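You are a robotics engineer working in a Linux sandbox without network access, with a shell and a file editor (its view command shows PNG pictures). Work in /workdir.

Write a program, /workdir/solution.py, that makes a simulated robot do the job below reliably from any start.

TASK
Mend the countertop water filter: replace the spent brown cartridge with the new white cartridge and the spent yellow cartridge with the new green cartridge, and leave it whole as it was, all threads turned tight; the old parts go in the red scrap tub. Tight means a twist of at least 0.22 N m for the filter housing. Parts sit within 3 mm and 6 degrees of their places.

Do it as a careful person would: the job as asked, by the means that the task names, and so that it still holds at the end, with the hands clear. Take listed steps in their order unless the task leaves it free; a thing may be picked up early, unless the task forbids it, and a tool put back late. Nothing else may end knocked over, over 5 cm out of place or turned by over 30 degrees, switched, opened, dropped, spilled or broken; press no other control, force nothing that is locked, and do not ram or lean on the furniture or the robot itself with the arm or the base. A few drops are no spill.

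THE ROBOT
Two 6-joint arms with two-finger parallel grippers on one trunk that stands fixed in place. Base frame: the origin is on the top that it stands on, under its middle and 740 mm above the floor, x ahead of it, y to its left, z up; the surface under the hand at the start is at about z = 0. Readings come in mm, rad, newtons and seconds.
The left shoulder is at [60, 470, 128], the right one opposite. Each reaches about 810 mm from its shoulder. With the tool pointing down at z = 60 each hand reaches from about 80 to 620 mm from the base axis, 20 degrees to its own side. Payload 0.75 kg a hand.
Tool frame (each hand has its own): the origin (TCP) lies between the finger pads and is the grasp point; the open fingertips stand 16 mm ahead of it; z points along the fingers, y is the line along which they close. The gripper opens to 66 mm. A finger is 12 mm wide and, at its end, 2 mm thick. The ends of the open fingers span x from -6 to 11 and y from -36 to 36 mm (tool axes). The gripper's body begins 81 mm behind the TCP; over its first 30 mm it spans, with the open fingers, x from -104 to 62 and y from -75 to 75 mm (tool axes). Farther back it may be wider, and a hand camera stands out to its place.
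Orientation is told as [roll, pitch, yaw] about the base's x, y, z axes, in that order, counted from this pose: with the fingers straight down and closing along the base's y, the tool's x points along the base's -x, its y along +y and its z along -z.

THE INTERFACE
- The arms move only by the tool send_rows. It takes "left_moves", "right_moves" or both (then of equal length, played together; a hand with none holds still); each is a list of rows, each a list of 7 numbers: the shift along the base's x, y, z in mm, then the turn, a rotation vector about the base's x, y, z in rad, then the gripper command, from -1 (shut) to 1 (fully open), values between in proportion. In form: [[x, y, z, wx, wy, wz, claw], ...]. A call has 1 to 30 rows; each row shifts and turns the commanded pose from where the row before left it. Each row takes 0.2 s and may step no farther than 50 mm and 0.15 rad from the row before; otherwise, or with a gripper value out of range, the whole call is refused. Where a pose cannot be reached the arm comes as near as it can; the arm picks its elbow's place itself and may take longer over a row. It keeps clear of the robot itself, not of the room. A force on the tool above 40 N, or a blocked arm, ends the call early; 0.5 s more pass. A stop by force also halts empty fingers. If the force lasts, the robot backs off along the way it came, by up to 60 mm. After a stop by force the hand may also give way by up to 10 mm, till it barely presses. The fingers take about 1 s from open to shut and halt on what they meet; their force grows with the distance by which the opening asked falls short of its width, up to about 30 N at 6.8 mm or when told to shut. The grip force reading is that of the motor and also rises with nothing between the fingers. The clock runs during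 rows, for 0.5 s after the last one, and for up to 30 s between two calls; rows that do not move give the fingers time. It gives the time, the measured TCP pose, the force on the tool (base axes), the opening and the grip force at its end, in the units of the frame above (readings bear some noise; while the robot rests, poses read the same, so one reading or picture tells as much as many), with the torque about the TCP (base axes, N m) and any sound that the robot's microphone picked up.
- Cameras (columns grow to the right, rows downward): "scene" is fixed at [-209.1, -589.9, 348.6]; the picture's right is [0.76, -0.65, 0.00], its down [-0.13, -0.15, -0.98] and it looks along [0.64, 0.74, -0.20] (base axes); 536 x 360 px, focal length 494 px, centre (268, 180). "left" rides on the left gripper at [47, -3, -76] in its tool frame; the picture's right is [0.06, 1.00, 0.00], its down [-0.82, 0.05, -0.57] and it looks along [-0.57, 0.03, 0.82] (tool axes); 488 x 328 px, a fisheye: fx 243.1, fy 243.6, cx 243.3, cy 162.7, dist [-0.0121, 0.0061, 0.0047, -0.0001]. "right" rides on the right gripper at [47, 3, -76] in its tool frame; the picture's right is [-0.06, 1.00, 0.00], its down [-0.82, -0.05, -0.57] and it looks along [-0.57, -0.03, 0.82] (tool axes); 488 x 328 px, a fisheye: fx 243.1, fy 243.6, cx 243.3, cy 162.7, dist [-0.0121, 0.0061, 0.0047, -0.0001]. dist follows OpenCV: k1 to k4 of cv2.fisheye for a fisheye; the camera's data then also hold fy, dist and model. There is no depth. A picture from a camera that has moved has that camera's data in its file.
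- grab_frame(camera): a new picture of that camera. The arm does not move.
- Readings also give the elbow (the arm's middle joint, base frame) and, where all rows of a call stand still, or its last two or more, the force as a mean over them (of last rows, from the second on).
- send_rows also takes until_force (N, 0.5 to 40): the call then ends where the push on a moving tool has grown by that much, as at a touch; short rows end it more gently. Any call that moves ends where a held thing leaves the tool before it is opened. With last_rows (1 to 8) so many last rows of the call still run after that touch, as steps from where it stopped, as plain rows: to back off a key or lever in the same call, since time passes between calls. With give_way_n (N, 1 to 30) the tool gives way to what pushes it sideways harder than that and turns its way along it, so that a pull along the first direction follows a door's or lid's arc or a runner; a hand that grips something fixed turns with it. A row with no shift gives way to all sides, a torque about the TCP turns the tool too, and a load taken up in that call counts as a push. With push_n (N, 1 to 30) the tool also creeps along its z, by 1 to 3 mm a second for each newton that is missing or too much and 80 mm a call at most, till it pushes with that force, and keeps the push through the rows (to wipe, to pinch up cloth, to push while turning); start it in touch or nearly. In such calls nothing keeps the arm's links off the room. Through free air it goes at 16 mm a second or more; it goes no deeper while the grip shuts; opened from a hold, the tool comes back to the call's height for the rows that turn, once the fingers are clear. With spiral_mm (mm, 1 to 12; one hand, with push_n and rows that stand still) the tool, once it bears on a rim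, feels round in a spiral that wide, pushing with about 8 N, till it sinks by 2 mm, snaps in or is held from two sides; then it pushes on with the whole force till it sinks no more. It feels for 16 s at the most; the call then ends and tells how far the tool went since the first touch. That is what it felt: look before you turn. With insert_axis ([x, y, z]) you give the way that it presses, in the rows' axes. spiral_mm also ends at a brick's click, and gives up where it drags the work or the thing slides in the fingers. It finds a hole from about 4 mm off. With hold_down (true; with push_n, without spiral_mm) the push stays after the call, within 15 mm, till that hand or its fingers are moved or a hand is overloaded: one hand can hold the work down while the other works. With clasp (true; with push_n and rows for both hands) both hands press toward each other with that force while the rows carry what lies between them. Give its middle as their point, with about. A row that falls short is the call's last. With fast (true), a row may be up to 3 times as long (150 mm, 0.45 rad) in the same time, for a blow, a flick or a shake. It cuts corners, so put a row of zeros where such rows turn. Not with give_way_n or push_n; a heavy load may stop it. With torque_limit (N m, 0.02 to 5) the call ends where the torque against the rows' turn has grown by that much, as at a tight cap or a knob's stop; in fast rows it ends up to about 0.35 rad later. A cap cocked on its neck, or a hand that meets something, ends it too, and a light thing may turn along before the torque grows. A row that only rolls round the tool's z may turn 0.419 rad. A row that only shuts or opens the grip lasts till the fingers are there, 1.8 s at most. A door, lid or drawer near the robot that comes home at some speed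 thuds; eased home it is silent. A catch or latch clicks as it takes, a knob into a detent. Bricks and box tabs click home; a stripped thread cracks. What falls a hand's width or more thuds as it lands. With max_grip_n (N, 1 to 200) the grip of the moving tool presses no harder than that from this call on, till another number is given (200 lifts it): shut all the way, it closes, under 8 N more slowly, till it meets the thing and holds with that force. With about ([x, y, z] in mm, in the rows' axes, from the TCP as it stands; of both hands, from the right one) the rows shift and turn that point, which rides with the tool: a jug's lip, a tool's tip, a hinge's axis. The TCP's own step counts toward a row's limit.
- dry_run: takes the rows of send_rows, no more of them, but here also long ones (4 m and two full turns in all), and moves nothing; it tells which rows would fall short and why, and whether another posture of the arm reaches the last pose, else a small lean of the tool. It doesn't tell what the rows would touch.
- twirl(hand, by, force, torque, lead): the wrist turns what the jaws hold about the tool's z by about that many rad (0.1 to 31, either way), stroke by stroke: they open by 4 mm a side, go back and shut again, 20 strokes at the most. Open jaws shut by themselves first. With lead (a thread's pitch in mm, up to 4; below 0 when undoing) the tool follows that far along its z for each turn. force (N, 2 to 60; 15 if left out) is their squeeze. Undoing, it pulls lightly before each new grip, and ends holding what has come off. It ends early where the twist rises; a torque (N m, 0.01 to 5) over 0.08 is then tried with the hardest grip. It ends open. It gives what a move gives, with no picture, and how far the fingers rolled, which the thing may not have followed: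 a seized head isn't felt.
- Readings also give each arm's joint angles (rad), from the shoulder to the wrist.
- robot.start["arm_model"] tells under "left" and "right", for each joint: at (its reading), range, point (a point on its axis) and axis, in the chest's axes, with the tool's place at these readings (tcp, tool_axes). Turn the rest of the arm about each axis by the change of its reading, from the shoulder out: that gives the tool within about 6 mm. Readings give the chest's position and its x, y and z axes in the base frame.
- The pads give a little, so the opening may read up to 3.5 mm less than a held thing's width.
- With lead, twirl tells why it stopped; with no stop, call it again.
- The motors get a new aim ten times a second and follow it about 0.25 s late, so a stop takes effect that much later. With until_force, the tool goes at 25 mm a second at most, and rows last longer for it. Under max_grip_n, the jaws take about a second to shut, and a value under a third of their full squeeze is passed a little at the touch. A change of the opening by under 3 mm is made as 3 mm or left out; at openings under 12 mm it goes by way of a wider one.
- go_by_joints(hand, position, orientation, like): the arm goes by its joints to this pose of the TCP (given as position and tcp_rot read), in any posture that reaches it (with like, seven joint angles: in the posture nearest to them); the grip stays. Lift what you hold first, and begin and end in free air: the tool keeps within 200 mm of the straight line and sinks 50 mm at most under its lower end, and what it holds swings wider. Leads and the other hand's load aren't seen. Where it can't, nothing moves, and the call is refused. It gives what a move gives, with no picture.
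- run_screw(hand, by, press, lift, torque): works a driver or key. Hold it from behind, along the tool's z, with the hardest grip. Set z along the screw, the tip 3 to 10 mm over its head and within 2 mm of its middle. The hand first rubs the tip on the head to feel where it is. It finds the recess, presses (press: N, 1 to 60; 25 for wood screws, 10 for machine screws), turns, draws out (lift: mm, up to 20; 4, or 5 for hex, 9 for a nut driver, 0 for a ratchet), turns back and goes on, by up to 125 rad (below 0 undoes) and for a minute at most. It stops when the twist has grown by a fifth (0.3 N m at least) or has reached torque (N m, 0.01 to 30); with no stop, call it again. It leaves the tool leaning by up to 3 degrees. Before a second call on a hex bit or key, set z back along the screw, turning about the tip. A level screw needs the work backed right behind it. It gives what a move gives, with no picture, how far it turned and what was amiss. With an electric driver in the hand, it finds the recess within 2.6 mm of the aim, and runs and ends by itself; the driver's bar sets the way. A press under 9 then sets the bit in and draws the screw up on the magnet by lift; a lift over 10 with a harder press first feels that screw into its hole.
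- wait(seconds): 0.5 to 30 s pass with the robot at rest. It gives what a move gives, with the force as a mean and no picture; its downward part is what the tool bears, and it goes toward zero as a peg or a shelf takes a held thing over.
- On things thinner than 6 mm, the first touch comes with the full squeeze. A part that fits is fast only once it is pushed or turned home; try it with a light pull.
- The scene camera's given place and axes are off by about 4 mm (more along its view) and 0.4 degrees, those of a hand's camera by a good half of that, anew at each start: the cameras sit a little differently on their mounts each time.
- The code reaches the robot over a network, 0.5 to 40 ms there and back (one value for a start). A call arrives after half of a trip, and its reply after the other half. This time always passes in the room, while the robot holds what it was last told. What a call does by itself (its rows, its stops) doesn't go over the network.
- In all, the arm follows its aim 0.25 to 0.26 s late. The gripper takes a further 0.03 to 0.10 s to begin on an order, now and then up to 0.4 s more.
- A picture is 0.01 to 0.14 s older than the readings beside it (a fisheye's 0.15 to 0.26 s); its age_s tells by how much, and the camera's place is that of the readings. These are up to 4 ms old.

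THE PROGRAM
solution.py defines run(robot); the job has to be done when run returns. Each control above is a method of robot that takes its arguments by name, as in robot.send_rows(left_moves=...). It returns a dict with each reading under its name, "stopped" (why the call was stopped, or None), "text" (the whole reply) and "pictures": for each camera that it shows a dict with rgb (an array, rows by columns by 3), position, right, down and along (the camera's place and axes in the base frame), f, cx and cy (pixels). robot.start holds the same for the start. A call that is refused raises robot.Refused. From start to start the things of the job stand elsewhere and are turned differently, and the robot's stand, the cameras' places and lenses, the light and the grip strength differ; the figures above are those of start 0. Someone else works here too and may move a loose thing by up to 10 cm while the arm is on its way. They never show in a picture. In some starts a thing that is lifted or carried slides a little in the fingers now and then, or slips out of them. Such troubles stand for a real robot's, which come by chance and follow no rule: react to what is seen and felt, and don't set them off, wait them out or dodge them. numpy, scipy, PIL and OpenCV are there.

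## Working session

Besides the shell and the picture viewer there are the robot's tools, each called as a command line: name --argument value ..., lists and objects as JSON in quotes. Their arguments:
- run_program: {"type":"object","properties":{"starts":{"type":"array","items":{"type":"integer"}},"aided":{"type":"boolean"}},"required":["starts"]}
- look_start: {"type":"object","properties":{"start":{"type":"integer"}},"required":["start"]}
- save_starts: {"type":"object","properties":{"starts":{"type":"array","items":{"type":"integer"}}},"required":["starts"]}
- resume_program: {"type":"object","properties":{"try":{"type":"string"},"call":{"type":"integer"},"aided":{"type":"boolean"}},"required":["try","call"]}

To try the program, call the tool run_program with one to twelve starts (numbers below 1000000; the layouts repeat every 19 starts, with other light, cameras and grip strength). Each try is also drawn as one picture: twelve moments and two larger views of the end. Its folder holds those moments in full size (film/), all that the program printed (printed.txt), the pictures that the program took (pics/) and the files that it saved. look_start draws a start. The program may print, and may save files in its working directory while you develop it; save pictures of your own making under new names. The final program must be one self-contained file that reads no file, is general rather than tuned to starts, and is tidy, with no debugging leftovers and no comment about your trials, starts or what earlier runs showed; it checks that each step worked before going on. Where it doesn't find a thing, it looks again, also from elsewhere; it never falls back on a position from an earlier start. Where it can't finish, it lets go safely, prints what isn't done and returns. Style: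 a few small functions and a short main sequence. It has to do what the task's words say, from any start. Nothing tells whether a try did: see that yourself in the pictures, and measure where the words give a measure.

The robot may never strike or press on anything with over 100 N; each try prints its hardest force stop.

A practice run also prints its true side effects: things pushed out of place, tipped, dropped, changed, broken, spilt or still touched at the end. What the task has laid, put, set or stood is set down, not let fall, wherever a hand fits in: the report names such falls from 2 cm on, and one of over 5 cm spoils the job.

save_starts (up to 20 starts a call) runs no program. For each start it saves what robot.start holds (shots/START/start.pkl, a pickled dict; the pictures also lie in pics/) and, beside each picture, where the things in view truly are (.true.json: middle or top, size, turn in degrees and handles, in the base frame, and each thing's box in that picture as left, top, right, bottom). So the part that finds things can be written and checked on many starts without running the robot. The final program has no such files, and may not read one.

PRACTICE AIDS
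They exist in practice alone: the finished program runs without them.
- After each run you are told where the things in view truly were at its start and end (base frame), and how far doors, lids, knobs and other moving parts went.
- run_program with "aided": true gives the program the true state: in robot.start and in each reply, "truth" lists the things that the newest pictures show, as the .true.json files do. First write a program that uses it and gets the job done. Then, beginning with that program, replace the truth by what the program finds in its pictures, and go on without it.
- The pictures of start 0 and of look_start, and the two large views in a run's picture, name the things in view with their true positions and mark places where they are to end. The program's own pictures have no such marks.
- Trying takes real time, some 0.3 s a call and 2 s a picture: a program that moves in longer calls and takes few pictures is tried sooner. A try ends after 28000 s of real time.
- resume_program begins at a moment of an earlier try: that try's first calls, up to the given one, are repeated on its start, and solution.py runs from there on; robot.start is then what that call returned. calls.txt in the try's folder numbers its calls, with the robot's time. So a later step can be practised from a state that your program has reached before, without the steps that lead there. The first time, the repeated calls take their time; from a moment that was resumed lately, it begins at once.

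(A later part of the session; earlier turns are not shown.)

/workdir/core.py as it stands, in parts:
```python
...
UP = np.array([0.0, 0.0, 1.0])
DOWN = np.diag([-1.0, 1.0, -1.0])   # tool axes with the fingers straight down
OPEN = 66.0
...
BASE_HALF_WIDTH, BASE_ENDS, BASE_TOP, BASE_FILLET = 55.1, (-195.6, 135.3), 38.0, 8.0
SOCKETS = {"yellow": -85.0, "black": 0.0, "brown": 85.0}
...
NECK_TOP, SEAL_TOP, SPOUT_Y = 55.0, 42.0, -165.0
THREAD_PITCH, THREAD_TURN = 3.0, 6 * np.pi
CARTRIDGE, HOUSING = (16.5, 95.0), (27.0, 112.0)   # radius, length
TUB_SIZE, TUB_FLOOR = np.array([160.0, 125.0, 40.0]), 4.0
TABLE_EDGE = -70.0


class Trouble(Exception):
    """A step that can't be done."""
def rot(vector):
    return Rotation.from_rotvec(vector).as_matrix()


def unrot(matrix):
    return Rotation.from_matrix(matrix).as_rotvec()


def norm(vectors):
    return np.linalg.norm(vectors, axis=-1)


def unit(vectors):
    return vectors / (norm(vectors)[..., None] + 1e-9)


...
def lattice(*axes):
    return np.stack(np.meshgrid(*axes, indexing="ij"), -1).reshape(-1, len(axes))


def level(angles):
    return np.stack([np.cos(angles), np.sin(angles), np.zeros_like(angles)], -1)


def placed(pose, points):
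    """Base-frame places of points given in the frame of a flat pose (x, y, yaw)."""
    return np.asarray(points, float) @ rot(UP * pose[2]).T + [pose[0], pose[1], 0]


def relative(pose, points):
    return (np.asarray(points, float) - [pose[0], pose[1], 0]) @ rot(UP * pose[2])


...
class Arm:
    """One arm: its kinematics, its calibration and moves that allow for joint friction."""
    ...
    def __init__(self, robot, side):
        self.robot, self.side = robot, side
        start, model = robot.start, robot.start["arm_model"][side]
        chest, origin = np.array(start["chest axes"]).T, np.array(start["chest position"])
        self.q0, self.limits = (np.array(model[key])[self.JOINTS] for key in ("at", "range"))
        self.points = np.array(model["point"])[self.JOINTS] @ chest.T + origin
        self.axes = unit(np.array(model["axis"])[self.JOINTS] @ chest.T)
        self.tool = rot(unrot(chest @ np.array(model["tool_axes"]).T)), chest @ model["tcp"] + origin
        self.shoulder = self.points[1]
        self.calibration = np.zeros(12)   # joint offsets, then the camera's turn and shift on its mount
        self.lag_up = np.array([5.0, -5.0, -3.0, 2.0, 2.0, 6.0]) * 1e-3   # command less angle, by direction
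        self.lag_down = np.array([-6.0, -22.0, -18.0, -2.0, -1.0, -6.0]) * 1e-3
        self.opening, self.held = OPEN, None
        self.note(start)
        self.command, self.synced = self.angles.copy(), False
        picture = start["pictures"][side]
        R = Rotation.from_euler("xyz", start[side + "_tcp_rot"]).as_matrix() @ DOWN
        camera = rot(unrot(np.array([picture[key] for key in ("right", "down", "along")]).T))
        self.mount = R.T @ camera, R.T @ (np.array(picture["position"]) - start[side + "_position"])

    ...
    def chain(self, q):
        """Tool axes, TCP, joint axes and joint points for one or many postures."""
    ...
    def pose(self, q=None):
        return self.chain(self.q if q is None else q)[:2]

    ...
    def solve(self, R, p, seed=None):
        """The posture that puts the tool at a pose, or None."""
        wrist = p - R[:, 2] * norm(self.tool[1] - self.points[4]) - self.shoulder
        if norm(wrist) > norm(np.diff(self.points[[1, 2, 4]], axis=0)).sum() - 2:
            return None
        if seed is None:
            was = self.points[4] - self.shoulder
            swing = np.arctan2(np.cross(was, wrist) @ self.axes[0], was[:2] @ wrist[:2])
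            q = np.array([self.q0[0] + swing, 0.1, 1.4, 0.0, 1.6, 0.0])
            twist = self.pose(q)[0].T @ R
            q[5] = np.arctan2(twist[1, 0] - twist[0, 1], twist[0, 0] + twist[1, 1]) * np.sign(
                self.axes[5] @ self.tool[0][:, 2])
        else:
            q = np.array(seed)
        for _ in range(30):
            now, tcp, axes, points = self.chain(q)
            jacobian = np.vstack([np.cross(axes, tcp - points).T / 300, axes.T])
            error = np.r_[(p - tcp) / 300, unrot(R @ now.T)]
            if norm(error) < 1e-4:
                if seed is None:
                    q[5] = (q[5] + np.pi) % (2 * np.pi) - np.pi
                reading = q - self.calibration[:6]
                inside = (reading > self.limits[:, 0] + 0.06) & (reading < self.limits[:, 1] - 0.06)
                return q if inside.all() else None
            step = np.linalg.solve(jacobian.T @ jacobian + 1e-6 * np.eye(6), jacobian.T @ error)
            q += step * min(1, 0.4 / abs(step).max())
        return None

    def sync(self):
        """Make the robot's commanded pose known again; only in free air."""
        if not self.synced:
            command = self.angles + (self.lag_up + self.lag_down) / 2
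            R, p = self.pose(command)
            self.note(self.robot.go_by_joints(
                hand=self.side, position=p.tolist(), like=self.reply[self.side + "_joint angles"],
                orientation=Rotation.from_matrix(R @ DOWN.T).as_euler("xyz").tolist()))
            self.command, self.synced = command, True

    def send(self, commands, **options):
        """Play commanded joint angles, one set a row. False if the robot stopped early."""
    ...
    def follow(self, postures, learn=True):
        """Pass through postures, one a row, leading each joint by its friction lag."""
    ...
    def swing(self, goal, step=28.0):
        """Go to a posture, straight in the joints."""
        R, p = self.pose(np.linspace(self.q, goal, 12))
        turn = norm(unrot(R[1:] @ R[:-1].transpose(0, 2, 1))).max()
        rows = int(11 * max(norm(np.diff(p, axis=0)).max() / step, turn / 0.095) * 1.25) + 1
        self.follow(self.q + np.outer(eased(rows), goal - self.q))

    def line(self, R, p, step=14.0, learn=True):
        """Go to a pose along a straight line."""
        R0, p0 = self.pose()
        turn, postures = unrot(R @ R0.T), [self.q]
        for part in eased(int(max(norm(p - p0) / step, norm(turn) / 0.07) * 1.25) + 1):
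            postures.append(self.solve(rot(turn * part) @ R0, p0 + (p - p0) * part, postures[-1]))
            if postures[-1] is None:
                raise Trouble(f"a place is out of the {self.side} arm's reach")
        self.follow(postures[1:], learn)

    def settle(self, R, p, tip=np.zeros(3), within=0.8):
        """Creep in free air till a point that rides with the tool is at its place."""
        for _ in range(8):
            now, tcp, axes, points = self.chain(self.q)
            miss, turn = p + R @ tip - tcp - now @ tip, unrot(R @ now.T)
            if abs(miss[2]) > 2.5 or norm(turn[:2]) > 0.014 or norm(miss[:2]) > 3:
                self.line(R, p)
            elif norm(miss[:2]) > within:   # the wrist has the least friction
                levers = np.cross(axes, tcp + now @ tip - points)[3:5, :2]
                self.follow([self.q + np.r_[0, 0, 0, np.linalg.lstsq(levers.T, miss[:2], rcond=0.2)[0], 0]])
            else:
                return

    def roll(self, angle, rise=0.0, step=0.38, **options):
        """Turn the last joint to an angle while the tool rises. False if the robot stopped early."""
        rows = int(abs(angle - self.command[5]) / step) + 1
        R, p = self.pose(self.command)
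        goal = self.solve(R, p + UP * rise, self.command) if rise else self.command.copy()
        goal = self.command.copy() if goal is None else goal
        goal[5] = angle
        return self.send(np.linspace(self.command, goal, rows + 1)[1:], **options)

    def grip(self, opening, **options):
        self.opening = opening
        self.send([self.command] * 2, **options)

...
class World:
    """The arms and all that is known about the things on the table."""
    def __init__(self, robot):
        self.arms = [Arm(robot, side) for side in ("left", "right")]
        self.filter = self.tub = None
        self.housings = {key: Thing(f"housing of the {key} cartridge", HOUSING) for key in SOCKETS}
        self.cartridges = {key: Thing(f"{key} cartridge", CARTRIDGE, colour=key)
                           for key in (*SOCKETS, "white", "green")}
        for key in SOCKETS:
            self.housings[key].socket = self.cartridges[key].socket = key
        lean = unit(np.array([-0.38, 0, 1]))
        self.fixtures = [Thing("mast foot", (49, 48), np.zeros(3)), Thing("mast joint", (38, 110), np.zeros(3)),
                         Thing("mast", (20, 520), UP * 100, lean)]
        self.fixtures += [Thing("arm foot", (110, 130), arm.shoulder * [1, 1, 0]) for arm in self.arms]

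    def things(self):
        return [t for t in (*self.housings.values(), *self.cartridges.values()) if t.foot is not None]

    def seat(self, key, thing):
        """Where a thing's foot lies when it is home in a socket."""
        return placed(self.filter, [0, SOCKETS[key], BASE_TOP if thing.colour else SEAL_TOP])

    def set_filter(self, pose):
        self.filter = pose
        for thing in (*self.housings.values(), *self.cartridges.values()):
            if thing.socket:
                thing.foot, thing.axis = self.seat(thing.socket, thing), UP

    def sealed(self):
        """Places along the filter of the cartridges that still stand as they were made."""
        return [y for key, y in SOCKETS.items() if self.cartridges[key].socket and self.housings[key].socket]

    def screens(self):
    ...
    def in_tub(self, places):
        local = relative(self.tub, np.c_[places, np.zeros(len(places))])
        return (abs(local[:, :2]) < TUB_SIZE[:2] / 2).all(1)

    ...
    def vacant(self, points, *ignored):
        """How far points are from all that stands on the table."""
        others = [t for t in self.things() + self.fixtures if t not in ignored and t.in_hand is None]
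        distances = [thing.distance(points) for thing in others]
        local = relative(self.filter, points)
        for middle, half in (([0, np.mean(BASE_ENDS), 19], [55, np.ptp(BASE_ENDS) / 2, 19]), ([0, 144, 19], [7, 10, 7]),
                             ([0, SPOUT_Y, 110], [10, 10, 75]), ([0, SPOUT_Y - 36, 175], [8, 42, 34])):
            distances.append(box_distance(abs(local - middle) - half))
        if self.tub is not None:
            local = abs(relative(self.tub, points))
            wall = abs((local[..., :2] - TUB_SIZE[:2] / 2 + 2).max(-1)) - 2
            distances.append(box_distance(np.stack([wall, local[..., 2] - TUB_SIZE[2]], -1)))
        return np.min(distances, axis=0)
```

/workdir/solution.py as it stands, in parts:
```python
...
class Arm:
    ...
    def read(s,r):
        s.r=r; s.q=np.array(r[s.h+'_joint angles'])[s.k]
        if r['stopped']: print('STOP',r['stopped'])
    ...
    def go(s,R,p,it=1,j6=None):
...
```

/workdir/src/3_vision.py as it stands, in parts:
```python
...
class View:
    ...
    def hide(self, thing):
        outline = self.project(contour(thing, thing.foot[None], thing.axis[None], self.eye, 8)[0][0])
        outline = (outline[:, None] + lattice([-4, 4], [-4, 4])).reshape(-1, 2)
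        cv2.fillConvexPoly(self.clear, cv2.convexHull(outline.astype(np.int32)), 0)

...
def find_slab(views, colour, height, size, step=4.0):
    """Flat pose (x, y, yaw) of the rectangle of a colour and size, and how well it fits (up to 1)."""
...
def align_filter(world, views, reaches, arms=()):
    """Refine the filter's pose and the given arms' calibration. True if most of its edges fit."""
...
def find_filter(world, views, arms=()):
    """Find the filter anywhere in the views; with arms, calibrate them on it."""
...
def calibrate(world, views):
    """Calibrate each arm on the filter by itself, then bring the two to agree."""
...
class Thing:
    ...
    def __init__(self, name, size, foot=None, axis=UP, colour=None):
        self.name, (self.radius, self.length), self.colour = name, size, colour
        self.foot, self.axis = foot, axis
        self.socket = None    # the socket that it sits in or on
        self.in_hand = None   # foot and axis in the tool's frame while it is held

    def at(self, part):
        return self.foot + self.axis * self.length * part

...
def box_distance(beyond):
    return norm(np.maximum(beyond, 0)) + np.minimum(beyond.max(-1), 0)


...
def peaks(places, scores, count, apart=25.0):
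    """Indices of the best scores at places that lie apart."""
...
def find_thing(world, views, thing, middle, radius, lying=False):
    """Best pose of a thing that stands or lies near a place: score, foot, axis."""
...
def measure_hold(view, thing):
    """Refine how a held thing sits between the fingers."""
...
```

```bash
cd /workdir && python3 - <<'E'
s=open('src/2_arm.py').read()
s=s.replace('''        self.shoulder = self.points[1]
''','''        self.shoulder, self.hand = self.points[1], norm(self.tool[1] - self.points[4])
        self.span = norm(np.diff(self.points[[1, 2, 4]], axis=0)).sum() - 8   # from shoulder to wrist at most
        self.spin = np.sign(self.axes[5] @ self.tool[0][:, 2])   # the last joint's way about the tool's z
''')
s=s.replace('''        wrist = p - R[:, 2] * norm(self.tool[1] - self.points[4]) - self.shoulder
        if norm(wrist) > norm(np.diff(self.points[[1, 2, 4]], axis=0)).sum() - 2:
''','''        wrist = p - R[:, 2] * self.hand - self.shoulder
        if norm(wrist) > self.span:
''')
s=s.replace('''            q[5] = np.arctan2(twist[1, 0] - twist[0, 1], twist[0, 0] + twist[1, 1]) * np.sign(
                self.axes[5] @ self.tool[0][:, 2])
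''','''            q[5] = np.arctan2(twist[1, 0] - twist[0, 1], twist[0, 0] + twist[1, 1]) * self.spin
''')
s=s.replace('''    def sync(self):''','''    def reach(self, R, p, seed=None, most=0.3):
        """Like solve, but where the arm is too short the tool leans about its tip."""
        for lean in np.arange(0, most + 0.005, 0.01):
            leaning = rot(lean * unit(np.cross(p - self.shoulder, UP))) @ R
            q = self.solve(leaning, p + (R - leaning) @ self.tip, seed)
            if q is not None or norm(p - R[:, 2] * self.hand - self.shoulder) < self.span:
                return q
        return None

    @property
    def tip(self):
        """The foot of what is held, or else the TCP, in the tool's frame."""
        return self.held.in_hand[0] if self.held else np.zeros(3)

    def sync(self):''')
s=s.replace('''            postures.append(self.solve(rot(turn * part) @ R0, p0 + (p - p0) * part, postures[-1]))''','''            postures.append(self.reach(rot(turn * part) @ R0, p0 + (p - p0) * part, postures[-1]))''')
a=s.index('    def settle'); b=s.index('    def roll')
s=s[:a]+'''    def settle(self, R, p, within=0.8):
        """Creep in free air till the tool's tip is at its place."""
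        for _ in range(8):
            now, tcp, axes, points = self.chain(self.q)
            miss, turn = p + R @ self.tip - tcp - now @ self.tip, unrot(R @ now.T)
            if abs(miss[2]) > 3 or norm(turn[:2]) > 0.014 or norm(miss[:2]) > 3:
                self.line(R, p)
            elif norm(miss[:2]) > within:   # the wrist has the least friction
                levers = np.cross(axes, tcp + now @ self.tip - points)[3:5, :2]
                self.follow([self.q + np.r_[0, 0, 0, np.linalg.lstsq(levers.T, miss[:2], rcond=0.2)[0], 0]])
            else:
                return

    def shift(self, way, step=6.0):
        """Shift the commanded pose, whatever the tool touches."""
        (R, p), commands = self.pose(self.command), [self.command]
        for part in np.linspace(0, 1, int(norm(way) / step) + 2)[1:]:
            commands.append(self.reach(R, p + way * part, commands[-1]))
            if commands[-1] is None:
                raise Trouble(f"a place is out of the {self.side} arm's reach")
        if not self.send(commands[1:] + commands[-1:]):
            raise Trouble(f"the {self.side} arm was stopped: {self.reply['stopped']}")

    def lower(self, most):
        """Go on down till the tool meets something; False if it goes farther than so many mm."""
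        top = self.pose()[1][2]
        while (was := self.pose()[1][2]) > top - most:
            self.shift(-4 * UP, 2.1)
            if was - self.pose()[1][2] < 1.2:
                return True
        return False

    def relax(self):
        """Stop pressing, and stay."""
        self.send([self.angles + (self.lag_up + self.lag_down) / 2] * 2)

'''+s[b:]
s=s.replace('''        goal = self.solve(R, p + UP * rise, self.command) if rise else self.command.copy()
''','''        goal = self.solve(R, p + UP * rise, self.command)
''')
open('src/2_arm.py','w').write(s)

s=open('src/4_world.py').read()
s=s.replace('''                             ([0, SPOUT_Y, 110], [10, 10, 75]), ([0, SPOUT_Y - 36, 175], [8, 42, 34])):
            distances.append(box_distance(abs(local - middle) - half))
        if self.tub is not None:
            local = abs(relative(self.tub, points))
            wall = abs((local[..., :2] - TUB_SIZE[:2] / 2 + 2).max(-1)) - 2
            distances.append(box_distance(np.stack([wall, local[..., 2] - TUB_SIZE[2]], -1)))
        return np.min(distances, axis=0)
''','''                             ([0, SPOUT_Y, 110], [7, 7, 70]), ([0, SPOUT_Y - 40, 180], [8, 42, 29]),
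                             ([140, SPOUT_Y - 5, 13], [45, 150, 14])):   # base, inlet, spout, seal board
            distances.append(box_distance(abs(local - middle) - half))
        local = relative(self.tub, points)
        wall = abs((abs(local[..., :2]) - TUB_SIZE[:2] / 2 + 2).max(-1)) - 2
        distances.append(box_distance(np.stack([wall, local[..., 2] - TUB_SIZE[2]], -1)))
        leaflet = self.back + 0.4 * points[..., 2] - points[..., 0]   # it leans back behind the work
        distances.append(box_distance(np.stack([-leaflet, points[..., 2] - 270], -1) * [-1, 1]))
        return np.min(distances, axis=0)
''')
s=s.replace("np.stack([-leaflet, points[..., 2] - 270], -1) * [-1, 1]","np.stack([leaflet, points[..., 2] - 270], -1)")
s=s.replace("self.filter = self.tub = None","self.filter = self.tub = self.back = None")
open('src/4_world.py','w').write(s)
E
cat > src/5_moves.py <<'E'
# ---------------------------------------------------------------- planning moves

def outline(arm, opening):
    """Points on the hand and on what it holds, in the tool's frame."""
    back, wide, out, side = lattice(np.linspace(0, 1, 8), [0, 1], [0, 1], [-1, 1]).T
    fingers = np.c_[np.where(wide, 11 + 10 * back, -6 - 18 * back), side * (opening / 2 + 1 + 41 * back * out),
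                    15 - 96 * back]
    body = lattice(np.linspace(-104, 62, 7), np.linspace(-75, 75, 7), [-81, -111])
    camera = lattice([45, 72], [-22, 0, 22], [-62, -90])
    wrist = (45 * level(np.arange(8) * np.pi / 4) - UP * np.array([150, 200])[:, None, None]).reshape(-1, 3)
    points = [fingers, body, camera, wrist]
    if arm.held:
        foot, axis = arm.held.in_hand
        ring = arm.held.radius * level(np.arange(8) * np.pi / 4) @ frame(axis).T
        points += [foot + ring + axis * along for along in np.linspace(0, arm.held.length, 5)]
    return np.vstack(points)


def clearance(world, arm, postures, *ignored, opening=None):
    """How far the arm and its load stay from everything, for each posture."""
    R, p, _, joints = arm.chain(np.array(postures))
    points = outline(arm, opening or arm.gap) @ R.transpose(0, 2, 1) + p[:, None]
    forearm = np.linspace(joints[:, 2], joints[:, 4], 8, axis=1)
    return np.minimum(world.vacant(points, *ignored).min(1), world.vacant(forearm).min(1) - 40)


def hand_height(arm, R):
    """How far the lowest point of the hand or its load lies under the TCP."""
    return -(outline(arm, arm.gap) @ R[2]).min()


def frame(axis, side=np.array([0.0, 1.0, 0.0])):
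    """Axes with z along an axis and y nearest to a side."""
    across = unit(np.cross(side, axis))
    return np.stack([across, np.cross(axis, across), axis], 1)


def tool_poses(foot, axis, hold, spins=24):
    """The tool's poses from above that put a thing, held in a given way, at a pose."""
    upright = axis[2] > 0.9
    own = frame(axis) if upright else frame(axis, unit(np.cross(UP, axis)))
    turns = np.linspace(0, 2 * np.pi, spins if upright else 2, endpoint=False)
    return [(R, foot - R @ hold[0]) for R in own @ rot(np.outer(turns, UP)) @ frame(hold[1]).T if R[2, 2] < -0.45]


def choose(world, arm, poses, way, *ignored, opening=None, costs=0.0):
    """The index of the roomiest of some tool poses, and its room; way(R) leads from each into free air."""
    rooms, scores = np.full((2, len(poses)), -np.inf)
    for index, (R, p) in enumerate(poses):
        q = arm.solve(R, p)
        near = None if q is None else arm.reach(R, p + way(R), q, 0.12)
        if near is not None and abs(q[5]) < 2.8:
            low = np.delete(outline(arm, opening or arm.gap), np.s_[:8], 0)[:186] @ R[2] + p[2]
            rooms[index] = min(low.min(), *clearance(world, arm, np.linspace(q, near, 4), *ignored, opening=opening))
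            scores[index] = min(rooms[index], 16) + 0.1 * min(rooms[index], 50) - abs(q[5] - arm.q[5]) - 2 * abs(q[3])
    best = np.argmax(scores - costs) if poses else None
    return best, rooms[best] if poses else -np.inf


def travel(world, arm, R, p):
    """Bring the tool to a pose: up, across and down, clear of everything."""
    ends = [(arm.pose(), arm.q), ((R, p), arm.reach(R, p))]
    if ends[1][1] is None:
        raise Trouble(f"a place is out of the {arm.side} arm's reach")
    wanted, best = min(25, clearance(world, arm, [q for _, q in ends]).min() - 1), (-np.inf, None)
    for height, pull in sorted(lattice([125, 170, 225, 280], [0, 50, 110]).tolist(), key=sum):
        vias = []
        for (axes, place), q in ends:
            rise = max(0, height + hand_height(arm, axes) - place[2])
            inward = unit((arm.shoulder - place) * [1, 1, 0])
            vias.append(arm.reach(axes, place + UP * rise + inward * pull, q))
        if all(via is not None for via in vias):
            path = [arm.q, *vias, ends[1][1]]
            room = clearance(world, arm, np.vstack([np.linspace(a, b, count + 1)[1:] for a, b, count
                                                    in zip(path, path[1:], (5, 24, 5))])).min()
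            best = max(best, (room, path), key=lambda found: found[0])
            if room > wanted:
                break
    if best[0] < min(wanted, 3):
        raise Trouble(f"the {arm.side} arm has no clear way")
    for move, q in zip((arm.line, None, arm.line), best[1][1:]):
        if abs(q - arm.q).max() > 0.03:
            move(*arm.pose(q)) if move else arm.swing(q)


def rest(world, arm):
    """Take an arm out of the way."""
    place = arm.shoulder * [1, 0.9, 0] + [200, 0, 290]
    if norm(arm.pose()[1] - place) > 40:
        travel(world, arm, DOWN, place)


def free_spots(world, thing, near, *arms):
    """Good places on the table to stand a thing, within reach of some arms, the best first."""
    spots = lattice(np.arange(10, 400, 12.0), np.arange(-360, 361, 12.0), [0.0])
    room = np.min([world.vacant(spots + UP * z, thing) for z in (20, 100)], axis=0) - thing.radius
    score = np.minimum(room, 70) - 0.08 * norm(spots - near)
    for arm in arms:
        out = norm((spots - arm.shoulder)[:, :2])
        score -= 0.5 * np.maximum(out - 520, 0) + np.maximum(260 - out, 0)
    usable = (room > 20) & ~world.in_tub(spots[:, :2])
    return [spots[index] for index in peaks(spots, (score + 1000) * usable, 4, 40.0)]


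E
cat > src/6_looks.py <<'E'
# ---------------------------------------------------------------- looking

def look(arm):
    """A picture from where the hand is; it also tells how a held thing sits."""
    view = arm.look()
    if arm.held:
        if abs(arm.gap - 2 * arm.held.radius + 1.5) > 6:
            raise Trouble(f"the {arm.held.name} has left the {arm.side} hand")
        arm.held.score = measure_hold(view, arm.held)
        view.hide(arm.held)
    return view


def look_round(arm, count):
    """Pictures all round the hand, by turning its last joint."""
    views = []
    for angle in np.linspace(-1, 1, count) * np.pi * (count - 1) / count * (1 if arm.q[5] < 0 else -1):
        arm.roll(angle)
        views.append(look(arm))
    return views


def lookout(arm):
    return np.array([200, 0.4 * arm.shoulder[1], 300])


def find_tub(world, views):
    tub, score = find_slab(views, "red", TUB_SIZE[2] - 3, TUB_SIZE[:2])
    world.tub_score = score
    if score > 0.35:
        world.tub = tub
        corners = placed(tub, lattice([-0.5, 0.5], [-0.5, 0.5], [0]) * TUB_SIZE)
        world.back = max(world.back or 0, world.filter[0] + 130, corners[:, 0].max() + 10)
    return score > 0.35


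def relocate(world, views, thing, radius):
    """Look for a loose thing within some mm of its last place, or anywhere. True if the views show it."""
    middle = np.array([200.0, 0, 0]) if thing.foot is None else thing.at(0.5)
    found = []
    for lying in (False, True) if thing.axis[2] > 0.7 else (True, False):
        found.append(find_thing(world, views, thing, middle, radius, lying))
        if found[-1][0] > thing.plain + 0.1:
            break
    thing.score, foot, axis = max(found, key=lambda one: one[0])
    if thing.score > thing.plain:
        turned = axis @ thing.axis < -0.1
        thing.foot, thing.axis = (foot + axis * thing.length, -axis) if turned else (foot, axis)
    return thing.score > thing.plain


def survey(world):
    """Calibrate both arms and find everything on the table."""
    views = []
    for arm in world.arms:
        arm.sync()
        arm.line(arm.pose()[0], arm.pose()[1] * [1, 1, 0] + UP * 290)
        arm.swing(arm.solve(DOWN, lookout(arm)))
    for arm in world.arms:
        views += look_round(arm, 6)
    if not calibrate(world, views) or not find_tub(world, views):
        raise Trouble("the filter and the tub aren't both in sight")
    for arm, other, key in zip(world.arms, world.arms[::-1], ("brown", "yellow")):
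        rest(world, other)
        travel(world, arm, DOWN, placed(world.filter, [-10, SOCKETS[key], 235]))
        views += look_round(arm, 4)
        align_filter(world, views, (12, 8, 5, 3), world.arms)
    find_tub(world, views[:12])
    for key in ("white", "green"):
        relocate(world, views[:12], world.cartridges[key], 450)


def locate(world, arm, thing):
    """Find a loose thing from where the hand is, else from higher up, else from both lookouts."""
    if thing.foot is not None:
        view = look(arm)
        if relocate(world, [view], thing, 20) or relocate(world, [view], thing, 130):
            return
        place = thing.at(0.5) * [1, 1, 0] + UP * 260
        travel(world, arm, DOWN, place + unit(arm.shoulder - place) * 50 * [1, 1, 0])
        if relocate(world, look_round(arm, 4), thing, 160):
            return
    views = []
    for one in world.arms:
        travel(world, one, DOWN, lookout(one))
        views += look_round(one, 6)
        rest(world, one)
    thing.foot = None
    if not relocate(world, views, thing, 450):
        raise Trouble(f"the {thing.name} isn't in sight")


def track_filter(world, arm):
    """Look at the filter from where the hand is. False if it had to be sought elsewhere."""
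    was = world.filter
    if align_filter(world, [look(arm)], (8, 5, 3)):
        return True
    world.set_filter(was)
    travel(world, arm, DOWN, lookout(arm) + UP * 20)
    if not find_filter(world, look_round(arm, 6)):
        world.set_filter(was)
        raise Trouble("the filter isn't in sight")
    return False


E
cat > src/7_skills.py <<'E'
# ---------------------------------------------------------------- handling

UPRIGHT, FOR_LAYING, FOR_RAISING = (0, 0.25, -0.25, 0.5, -0.5), (0.65, -0.65), (0.95, -0.95)   # grip angles


def opening_for(thing):
    return min(OPEN, 2 * thing.radius + 20)


def best_grasp(world, arm, thing, angles):
    """The best tool pose to take a thing at one of some angles to its axis, or None."""
    poses, costs = [], []
    for angle in angles:
        axis = np.array([np.sin(angle), 0, -np.cos(angle)])
        hold = -axis * (thing.length - GRIP_DEPTH), axis
        poses += tool_poses(thing.foot, thing.axis, hold)
        costs += [25 * (abs(angle) - abs(angles[0]))] * (len(poses) - len(costs))
    around = [world.housings[thing.socket]] if thing.socket else []
    index, room = choose(world, arm, poses, lambda R: -60 * R[:, 2], thing, *around,
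                         opening=opening_for(thing), costs=np.array(costs))
    return poses[index] if room > 3 else None


def close_on(arm, thing):
    """Shut the fingers on a thing and note how it sits in them."""
    arm.grip(0.0)
    if abs(arm.gap - 2 * thing.radius + 1.5) > 4:
        raise Trouble(f"the {arm.side} hand has missed the {thing.name}")
    R, p = arm.pose()
    axis = unit(thing.axis @ R * [1, 0, 1])
    middle = (thing.at(1) - thing.axis * GRIP_DEPTH - p) @ R * [1, 0, 1]
    arm.held, thing.in_hand = thing, (middle - axis * (thing.length - GRIP_DEPTH), axis)


def let_go(arm, opening=None):
    """Open the fingers where they are and draw the hand back."""
    thing, (R, p) = arm.held, arm.pose()
    if thing:
        thing.foot, thing.axis = p + R @ thing.in_hand[0], R @ thing.in_hand[1]
        arm.held = thing.in_hand = None
    arm.relax()
    arm.grip(opening or (opening_for(thing) if thing else OPEN))
    arm.line(R, p - 65 * R[:, 2])


def approach(world, arm, thing, angles):
    """Bring the open fingers round a thing, looking at it again from close by."""
    for _ in range(4):
        grasp, was = best_grasp(world, arm, thing, angles), thing.foot
        if grasp is None:
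            raise Trouble(f"the {arm.side} hand can't get at the {thing.name}")
        (R, p), axis = grasp, thing.axis
        arm.grip(opening_for(thing))
        travel(world, arm, R, p - 60 * R[:, 2])
        track_filter(world, arm) if thing.socket else locate(world, arm, thing)
        if norm(arm.pose()[1] - p) < 75 and norm(thing.foot - was) < 15 and axis @ thing.axis > 0.97:
            turn = rot(np.cross(axis, thing.axis))
            R, p = turn @ R, thing.foot + turn @ (p - was)
            arm.line(R, p - 38 * R[:, 2])
            arm.settle(R, p - 38 * R[:, 2], 1.5)
            arm.line(R, p)
            if norm(arm.pose()[1] - p) > 9:
                raise Trouble(f"the {arm.side} fingers don't get round the {thing.name}")
            return arm.settle(R, p)
    raise Trouble(f"the {thing.name} doesn't stay where it was seen")


def lift(arm, height):
    """Raise the held thing straight up till its foot is at a height."""
    (R, p), thing = arm.pose(), arm.held
    arm.line(R, p + UP * (height - (p + R @ arm.tip)[2]), 10.0)
    thing.socket = None
    look(arm)


def pick(world, arm, thing, angles):
    rest(world, world.other(arm))
    approach(world, arm, thing, angles)
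    close_on(arm, thing)
    lift(arm, NECK_TOP + 20)


def best_release(world, arm, goals, *ignored):
    """The best of some goal poses (foot, axis) for the held thing, and the tool's pose for it."""
    options = [(goal, pose) for goal in goals for pose in tool_poses(*goal, arm.held.in_hand)]
    index, room = choose(world, arm, [pose for _, pose in options], lambda R: UP * 40, *ignored,
                         opening=opening_for(arm.held), costs=np.linspace(0, 4, len(options)))
    if room < -6:
        raise Trouble(f"there is no room to set the {arm.held.name} down")
    return options[index]


def aim(arm, R, foot, axis):
    """The tool pose nearest to R that puts the held thing at a pose."""
    R = rot(np.cross(R @ arm.held.in_hand[1], axis)) @ R
    return R, foot - R @ arm.tip


def set_down(arm, R, foot, axis, opening=None):
    """Lower the held thing from over its goal till it bears, and let go."""
    R, p = aim(arm, R, foot, axis)
    arm.line(R, p + UP * 5, 10.0)
    if not arm.lower(25) or arm.pose()[1][2] > p[2] + 14:
        raise Trouble(f"the {arm.held.name} doesn't come to rest where it should")
    let_go(arm, opening)


def park(world, arm, *arms):
    """Stand the held thing on the table, within reach of some arms."""
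    thing = arm.held
    spots = free_spots(world, thing, thing.foot * [1, 1, 0], arm, *arms)
    (foot, axis), (R, p) = best_release(world, arm, [(spot, UP) for spot in spots])
    travel(world, arm, R, p + UP * 40)
    look(arm)
    set_down(arm, R, foot, axis)
    locate(world, arm, thing)


def fetch(world, arm, thing, angles=UPRIGHT):
    """Get a thing into a hand; it is first stood up, or passed on by the other arm, if need be."""
    for _ in range(4):
        if arm.held is thing:
            return
        if thing.foot is None:
            locate(world, arm, thing)
        standing = thing.axis[2] > 0.7
        if standing and best_grasp(world, arm, thing, angles):
            return pick(world, arm, thing, angles)
        ways = UPRIGHT if standing else FOR_RAISING
        helpers = [one for one in (world.other(arm), arm)[::1 if standing else -1]
                   if best_grasp(world, one, thing, ways)]
        if not helpers:
            break
        pick(world, helpers[0], thing, ways)
        park(world, helpers[0], arm)
    raise Trouble(f"the {arm.side} hand can't get at the {thing.name}")


# ---------------------------------------------------------------- the job

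def stroke(arm, way, press=0.0, **options):
    """Turn a gripped housing by the last joint's range, along its thread (1 tightens). Gives the angle turned."""
    first = arm.angles[5]
    end = way * arm.spin * STROKE / 2
    arm.roll(end, -way * THREAD_PITCH * abs(end - first) / (2 * np.pi) - press, **options)
    return abs(arm.angles[5] - first)


def regrip(arm, thing, way):
    """Open, turn the hand back to the start of a stroke and grip again."""
    arm.grip(OPEN)
    arm.roll(-way * arm.spin * STROKE / 2)
    close_on(arm, thing)


def open_housing(world, arm, key):
    """Unscrew a housing and stand it on the table."""
    housing = world.housings[key]
    if housing.socket and not arm.held:
        rest(world, world.other(arm))
        approach(world, arm, housing, (0,))
        for _ in range(4):
            arm.held = None
            regrip(arm, housing, -1)
            stroke(arm, -1)
            housing.foot = arm.pose()[1] + arm.pose()[0] @ arm.tip
        lift(arm, BASE_TOP + CARTRIDGE[1] + 10)
    if arm.held:
        park(world, arm)


def discard(world, thing):
    """Lay a spent cartridge in the tub."""
    arm = min(world.arms, key=lambda one: norm(one.shoulder[:2] - world.tub[:2]))
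    fetch(world, arm, thing, FOR_LAYING)
    goals = []
    for across, heading in lattice([-30, 30, -15, 15, 0], [0, np.pi]):
        axis = level(world.tub[2] + heading) * np.cos(0.33) + UP * np.sin(0.33)
        middle = placed(world.tub, [0, across, TUB_FLOOR + thing.radius * np.cos(0.33)])
        goals.append((middle - axis * [1, 1, 0] * (thing.length / 2 + 8), axis))
    (foot, axis), (R, p) = best_release(world, arm, goals)
    travel(world, arm, R, p + UP * 60)
    find_tub(world, [look(arm)])
    set_down(arm, R, foot, axis, 2 * thing.radius + 9)
    thing.axis = unit(thing.axis * [1, 1, 0])
    locate(world, arm, thing)
    if not world.in_tub(thing.at(0.5)[None, :2])[0]:
        raise Trouble(f"the {thing.name} isn't in the tub")


def bring_home(world, arm, key, heights):
    """Hold a thing over its socket at each of some heights, aiming it anew by a picture."""
    thing, (inside, _) = arm.held, (world.cartridges[key], 0)
    ignored = [one for one in world.things() if one.socket == key]
    _, (R, _) = best_release(world, arm, [(world.seat(key, thing) + UP * 25, UP)], *ignored)

    def over(height):
        return aim(arm, R, world.seat(key, thing) * [1, 1, 0] + UP * height, UP)

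    for _ in range(3):
        travel(world, arm, *over(heights[0]))
        if track_filter(world, arm):
            break
    for height in heights:
        arm.line(*over(height), 10.0)
        arm.settle(*over(height))
        track_filter(world, arm)
    arm.settle(*over(heights[-1]), 0.5)


def insert(world, arm, thing, key):
    """Seat a new cartridge in an open socket."""
    fetch(world, arm, thing)
    bring_home(world, arm, key, [NECK_TOP + 8])
    arm.shift(-UP * 12)
    arm.lower(30)
    depth = (arm.pose()[1] + arm.pose()[0] @ arm.tip)[2] - BASE_TOP
    print("depth", depth)
    if depth > 5:
        raise Trouble(f"the {thing.name} doesn't go into its socket")
    let_go(arm)
    thing.socket = key
    track_filter(world, arm)


def close_housing(world, arm, key):
    """Put a housing over its cartridge and screw it tight."""
    housing = world.housings[key]
    fetch(world, arm, housing, (0,))
    bring_home(world, arm, key, [BASE_TOP + CARTRIDGE[1] + 10, NECK_TOP + 8])
    arm.shift(-UP * 8)
    arm.lower(30)
    turned = 0
    for _ in range(6):
        housing.foot = arm.pose()[1] + arm.pose()[0] @ arm.tip
        print("foot", housing.foot, turned)
        arm.held = None
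        regrip(arm, housing, 1)
        turned += stroke(arm, 1, torque_limit=0.35)
        if arm.reply["stopped"]:
            break
    print("turned", turned, arm.reply["stopped"])
    let_go(arm)
    housing.socket = key
    track_filter(world, arm)


def run(robot):
    world = World(robot)
    survey(world)
    for arm, spent, new in zip(world.arms, ("brown", "yellow"), ("white", "green")):
        open_housing(world, arm, spent)
        discard(world, world.cartridges[spent])
        insert(world, arm, world.cartridges[new], spent)
        close_housing(world, arm, spent)
    for arm in world.arms:
        rest(world, arm)
E
python3 - <<'E'
s=open('/workdir/src/1_head.py').read()
s=s.replace("TABLE_EDGE = -70.0\n","TABLE_EDGE = -70.0\nGRIP_DEPTH, STROKE = 15.0, 5.7   # from a thing's top to the TCP; the last joint's range\n")
open('/workdir/src/1_head.py','w').write(s)
s=open('/workdir/src/3_vision.py').read()
s=s.replace('''        self.socket = None    # the''','''        self.plain = 0.38 if colour else 0.4   # the evidence from which on it counts as seen
        self.socket = None    # the''')
open('/workdir/src/3_vision.py','w').write(s)
s=open('/workdir/src/4_world.py').read()
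s=s.replace('''    def things(self):''','''    def other(self, arm):
        return self.arms[arm is self.arms[0]]

    def things(self):''')
s=s.replace('''            if thing.socket:
                thing.foot''','''            if thing.socket and thing.in_hand is None:
                thing.foot''')
s=s.replace('''        return [y for key, y in SOCKETS.items() if self.cartridges[key].socket and self.housings[key].socket]''','''        return [y for key, y in SOCKETS.items() if self.cartridges[key].socket and self.housings[key].socket
                and self.housings[key].in_hand is None]''')
open('/workdir/src/4_world.py','w').write(s)
E
cat > src/9_dev.py <<'E'


# ================================================================ DEV TAIL
import pickle, traceback, time as _time, copy as _copy
np.set_printoptions(precision=1, suppress=True, linewidth=220)
LOG = []; CUR = {}; OUT = []
def say(*a):
    OUT.append(f"[{len(LOG)} t={CUR.get('t',0):.0f}] " + ' '.join(str(x) for x in a))
_print = print
def print(*a):
    say('PRINT', *a); _print(*a)
def _strip(r):
    r = dict(r)
    if r.get('pictures'): r['pictures'] = {k: {a: b for a, b in v.items() if a != 'rgb'} for k, v in r['pictures'].items()}
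    return r
class Proxy:
    def __init__(s, robot): s.robot = robot; s.start = robot.start; s.Refused = robot.Refused
    def __getattr__(s, name):
        def call(**k):
            r = getattr(s.robot, name)(**k); LOG.append((name, k, _strip(r))); CUR['t'] = r.get('time_s', CUR.get('t', 0))
            if r.get('truth'): CUR['truth'] = r['truth']
            extra = ' | '.join(l for l in r['text'].split('\n') if not l.startswith(('time_s', 'left_', 'right_', 'chest')))
            if name != 'grab_frame' and (r['stopped'] or extra.strip()): say('   !', name, r['stopped'], extra[:300])
            return r
        return call
def _truth(thing):
    nm = {'brown': 'spent brown cartridge', 'yellow': 'spent yellow cartridge'}.get(thing.colour, f'{thing.colour} cartridge') if thing.colour else 'filter housing'
    c = [t for t in CUR.get('truth', []) if t['name'] == nm and 'centre' in t]
    if not c or thing.foot is None: return ''
    t = min(c, key=lambda t: norm(np.array(t['centre']) - thing.at(.5)))
    return f"est {thing.at(.5)} tilt {np.degrees(np.arccos(np.clip(thing.axis[2],-1,1))):.1f} err {thing.at(.5) - t['centre']} truetilt {t['tilt']}"
def _snap(kind, **k):
    w = CUR['world']
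    SNAP.append(dict(kind=kind, call=len(LOG), filter=_copy.copy(w.filter), tub=_copy.copy(w.tub), back=w.back, cal=[a.calibration.copy() for a in w.arms],
        held=[a.held and a.held.name for a in w.arms], things={t.name: (_copy.copy(t.foot), _copy.copy(t.axis), t.socket, t.in_hand) for t in (*w.housings.values(), *w.cartridges.values())}, truth=CUR.get('truth'), **k))
SNAP = []
def _trace(name, after=None, before=None):
    f = globals()[name]
    def g(*a, **k):
        if before: before(*a)
        r = f(*a, **k)
        if after: after(r, *a)
        return r
    globals()[name] = g
def _ft():
    w = CUR['world']; c = [t for t in CUR.get('truth', []) if t['name'] == 'black cartridge']
    return f"filter {w.filter[:2]} {np.degrees(w.filter[2]):.1f} fit {w.fit[0]}/{w.fit[1]:.2f}" + (f" err {w.filter[:2] - c[0]['centre'][:2]}" if c else '')
def _nm(a): return ' '.join(getattr(x, 'side', None) or getattr(x, 'name', None) or x for x in a if isinstance(x, (Arm, Thing, str)))
for _n in ('survey', 'open_housing', 'discard', 'insert', 'close_housing', 'pick', 'park', 'recover', 'let_go', 'rest'):
    if _n in globals(): _trace(_n, before=lambda *a, _n=_n: (say('>>', _n, _nm(a)), _snap(_n)))
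_trace('align_filter', lambda r, w, views, *a: say('    align', len(views), r, _ft()))
_trace('relocate', lambda r, w, views, t, rad: say('    relocate', t.name, len(views), rad, r, f'{t.score:.2f}', _truth(t)), lambda w, views, t, rad: _snap('relocate', thing=t.name, views=[v.call for v in views], radius=rad))
_trace('measure_hold', lambda r, v, t: say('    hold', t.name, f'{r:.2f}', t.in_hand[0], f'{np.degrees(np.arctan2(t.in_hand[1][0], -t.in_hand[1][2])):.1f}', 'gap', v.arm.gap, _truth(t)), lambda v, t: _snap('hold', thing=t.name, views=[v.call]))
_trace('find_tub', lambda r, w, views: say('    tub', len(views), r, f'{w.tub_score:.2f}', w.tub, [(t['centre'], t['yaw']) for t in CUR.get('truth', []) if 'tub' in t['name'] and 'centre' in t]))
_trace('choose', lambda r, w, arm, poses, *a: say('    choose', arm.side, len(poses), r[0], f'room {r[1]:.0f}'))
_look = Arm.look
def _look2(s):
    v = _look(s); v.call = len(LOG); _snap('look', side=s.side); return v
Arm.look = _look2
_W = World.__init__
def _W2(s, robot): CUR['world'] = s; _W(s, robot)
World.__init__ = _W2
def _armtrace(name):
    f = getattr(Arm, name)
    def g(s, *a, **k):
        n = len(LOG); r = f(s, *a, **k); R, p = s.pose(); rp = s.reply
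        miss = f'miss {p + R @ s.tip - a[1] - a[0] @ s.tip} {np.degrees(norm(unrot(R @ a[0].T)[:2])):.1f}' if name in ('settle', 'line') else ''
        say('      ', name, s.side[0], len(LOG) - n, 'p', p, 'tip z %.1f' % (p + R @ s.tip)[2], miss, 'F', rp[s.side + '_force'], 'T', rp[s.side + '_ft_torque'], 'j6 %.2f gap %.1f' % (s.angles[5], s.gap), r if r is not None else '')
        return r
    setattr(Arm, name, g)
for _n in ('settle', 'line', 'shift', 'roll', 'grip', 'swing'): _armtrace(_n)
_run = run
def run(robot):
    t0 = _time.process_time()
    try: _run(Proxy(robot))
    except Exception:
        say(traceback.format_exc()); _print(traceback.format_exc()[-900:])
    _print('calls', len(LOG), 'time', CUR.get('t'), 'cpu %.0f' % (_time.process_time() - t0))
    pickle.dump((robot.start, LOG, SNAP), open('log.pkl', 'wb')); open('trace.txt', 'w').write('\n'.join(OUT) + '\n')
E
cat > build.sh <<'E'
cd /workdir && cat src/[1-8]*.py > core.py && if [ "$1" = final ]; then cp core.py solution.py; else cat core.py src/9_dev.py > solution.py; fi && python3 -c "import solution" && wc -l core.py
E
sh build.sh
```

```text
1196 core.py
```

```bash
cd /workdir && wc -l src/* core.py solution.py && grep -c "^def " core.py && grep "^def \|^class " core.py | sort | uniq -d; sh build.sh
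```

```text
    72 src/1_head.py
   218 src/2_arm.py
   373 src/3_vision.py
    67 src/4_world.py
   104 src/5_moves.py
   105 src/6_looks.py
   257 src/7_skills.py
    79 src/9_dev.py
  1196 core.py
  1275 solution.py
  3746 total
67
1196 core.py
```

```bash
cd /workdir && python3 - <<'E'
s=open('src/5_moves.py').read()
s=s.replace('''            low = np.delete(outline(arm, opening or arm.gap), np.s_[:8], 0)[:186] @ R[2] + p[2]
''','''            low = body @ R[2] + p[2]
''')
s=s.replace('''    rooms, scores = np.full((2, len(poses)), -np.inf)
''','''    rooms, scores = np.full((2, len(poses)), -np.inf)
    body = outline(arm, OPEN)
    body = body[body[:, 2] < -40]
''')
open('src/5_moves.py','w').write(s)
E
sh build.sh
```

```text
1198 core.py
```

run_program --starts '[0]' --aided true

```text
start 0: the program ran to its end; ended at 305 s after 172 calls; force stops 0; side effects: none; picture: runs/009_start0/film.png
truly, at the start (base frame, mm): red seal middle [350.0, 65.0, 40.0], turned -90.0 degrees; white cartridge middle [222.0, -16.0, 48.0], turned -75.0 degrees; red seal middle [350.0, -20.0, 40.0], turned -90.0 degrees; black cartridge middle [350.0, -20.0, 86.0], turned -90.0 degrees; red seal middle [350.0, -105.0, 40.0], turned -90.0 degrees; green cartridge middle [124.0, 45.0, 48.0], turned 168.0 degrees; filter housing middle [350.0, 65.0, 98.0], turned -90.0 degrees; filter housing middle [350.0, -20.0, 98.0], turned -90.0 degrees; filter housing middle [350.0, -105.0, 98.0], turned -90.0 degrees; filter spout middle [350.0, -215.0, 125.0], turned -90.0 degrees; spent brown cartridge middle [350.0, 65.0, 86.0], turned -90.0 degrees; spent yellow cartridge middle [350.0, -105.0, 86.0], turned -90.0 degrees; red scrap tub top [419.0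, 275.0, 4.0], turned -106.0 degrees; filter base middle [350.0, -41.0, 30.0], turned -90.0 degrees; seal board middle [490.0, -190.0, 13.0], turned -90.0 degrees; red scrap tub middle [419.0, 275.0, 20.0], turned -106.0 degrees
truly, at the end (base frame, mm): red seal middle [350.0, 65.0, 40.0], turned -90.0 degrees; white cartridge middle [222.0, -16.0, 48.0], turned -75.0 degrees; red seal middle [350.0, -20.0, 40.0], turned -90.0 degrees; black cartridge middle [350.0, -20.0, 86.0], turned -90.0 degrees; red seal middle [350.0, -105.0, 40.0], turned -90.0 degrees; green cartridge middle [124.0, 45.0, 48.0], turned 168.0 degrees; filter housing middle [203.0, 158.0, 56.0], turned 106.0 degrees; filter housing middle [350.0, -20.0, 98.0], turned -90.0 degrees; filter housing middle [350.0, -105.0, 98.0], turned -90.0 degrees; filter spout middle [350.0, -215.0, 125.0], turned -90.0 degrees; spent brown cartridge middle [409.0, 270.0, 20.0], turned -21.0 degrees; spent yellow cartridge middle [350.0, -105.0, 86.0], turned -90.0 degrees; red scrap tub top [419.0, 275.0, 4.0], turned -106.0 degrees; filter base middle [350.0, -41.0, 30.0], turned -90.0 degrees; seal board middle [490.0, -190.0, 13.0], turned -90.0 degrees; red scrap tub middle [419.0, 275.0, 20.0], turned -106.0 degrees
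Traceback (most recent call last):
  File "solution.py", line 1273, in run
    try: _run(Proxy(robot))
         ~~~~^^^^^^^^^^^^^^
  File "solution.py", line 1195, in run
    insert(world, arm, world.cartridges[new], spent)
    ~~~~~~^^^^^^^^^^^^^^^^^^^^^^^^^^^^^^^^^^^^^^^^^^
  File "solution.py", line 1239, in g
    r = f(*a, **k)
  File "solution.py", line 1154, in insert
    fetch(world, arm, thing)
    ~~~~~^^^^^^^^^^^^^^^^^^^
  File "solution.py", line 1069, in fetch
    return pick(world, arm, thing, angles)
  File "solution.py", line 1239, in g
    r = f(*a, **k)
  File "solution.py", line 1019, in pick
    approach(world, arm, thing, angles)
    ~~~~~~~~^^^^^^^^^^^^^^^^^^^^^^^^^^^
  File "solution.py", line 992, in approach
    raise Trouble(f"the {arm.side} hand can't get at the {thing.name}")
<run_path>.Trouble: the left hand can't get at the white cartridge

calls 172 time 304.7 cpu 45
```

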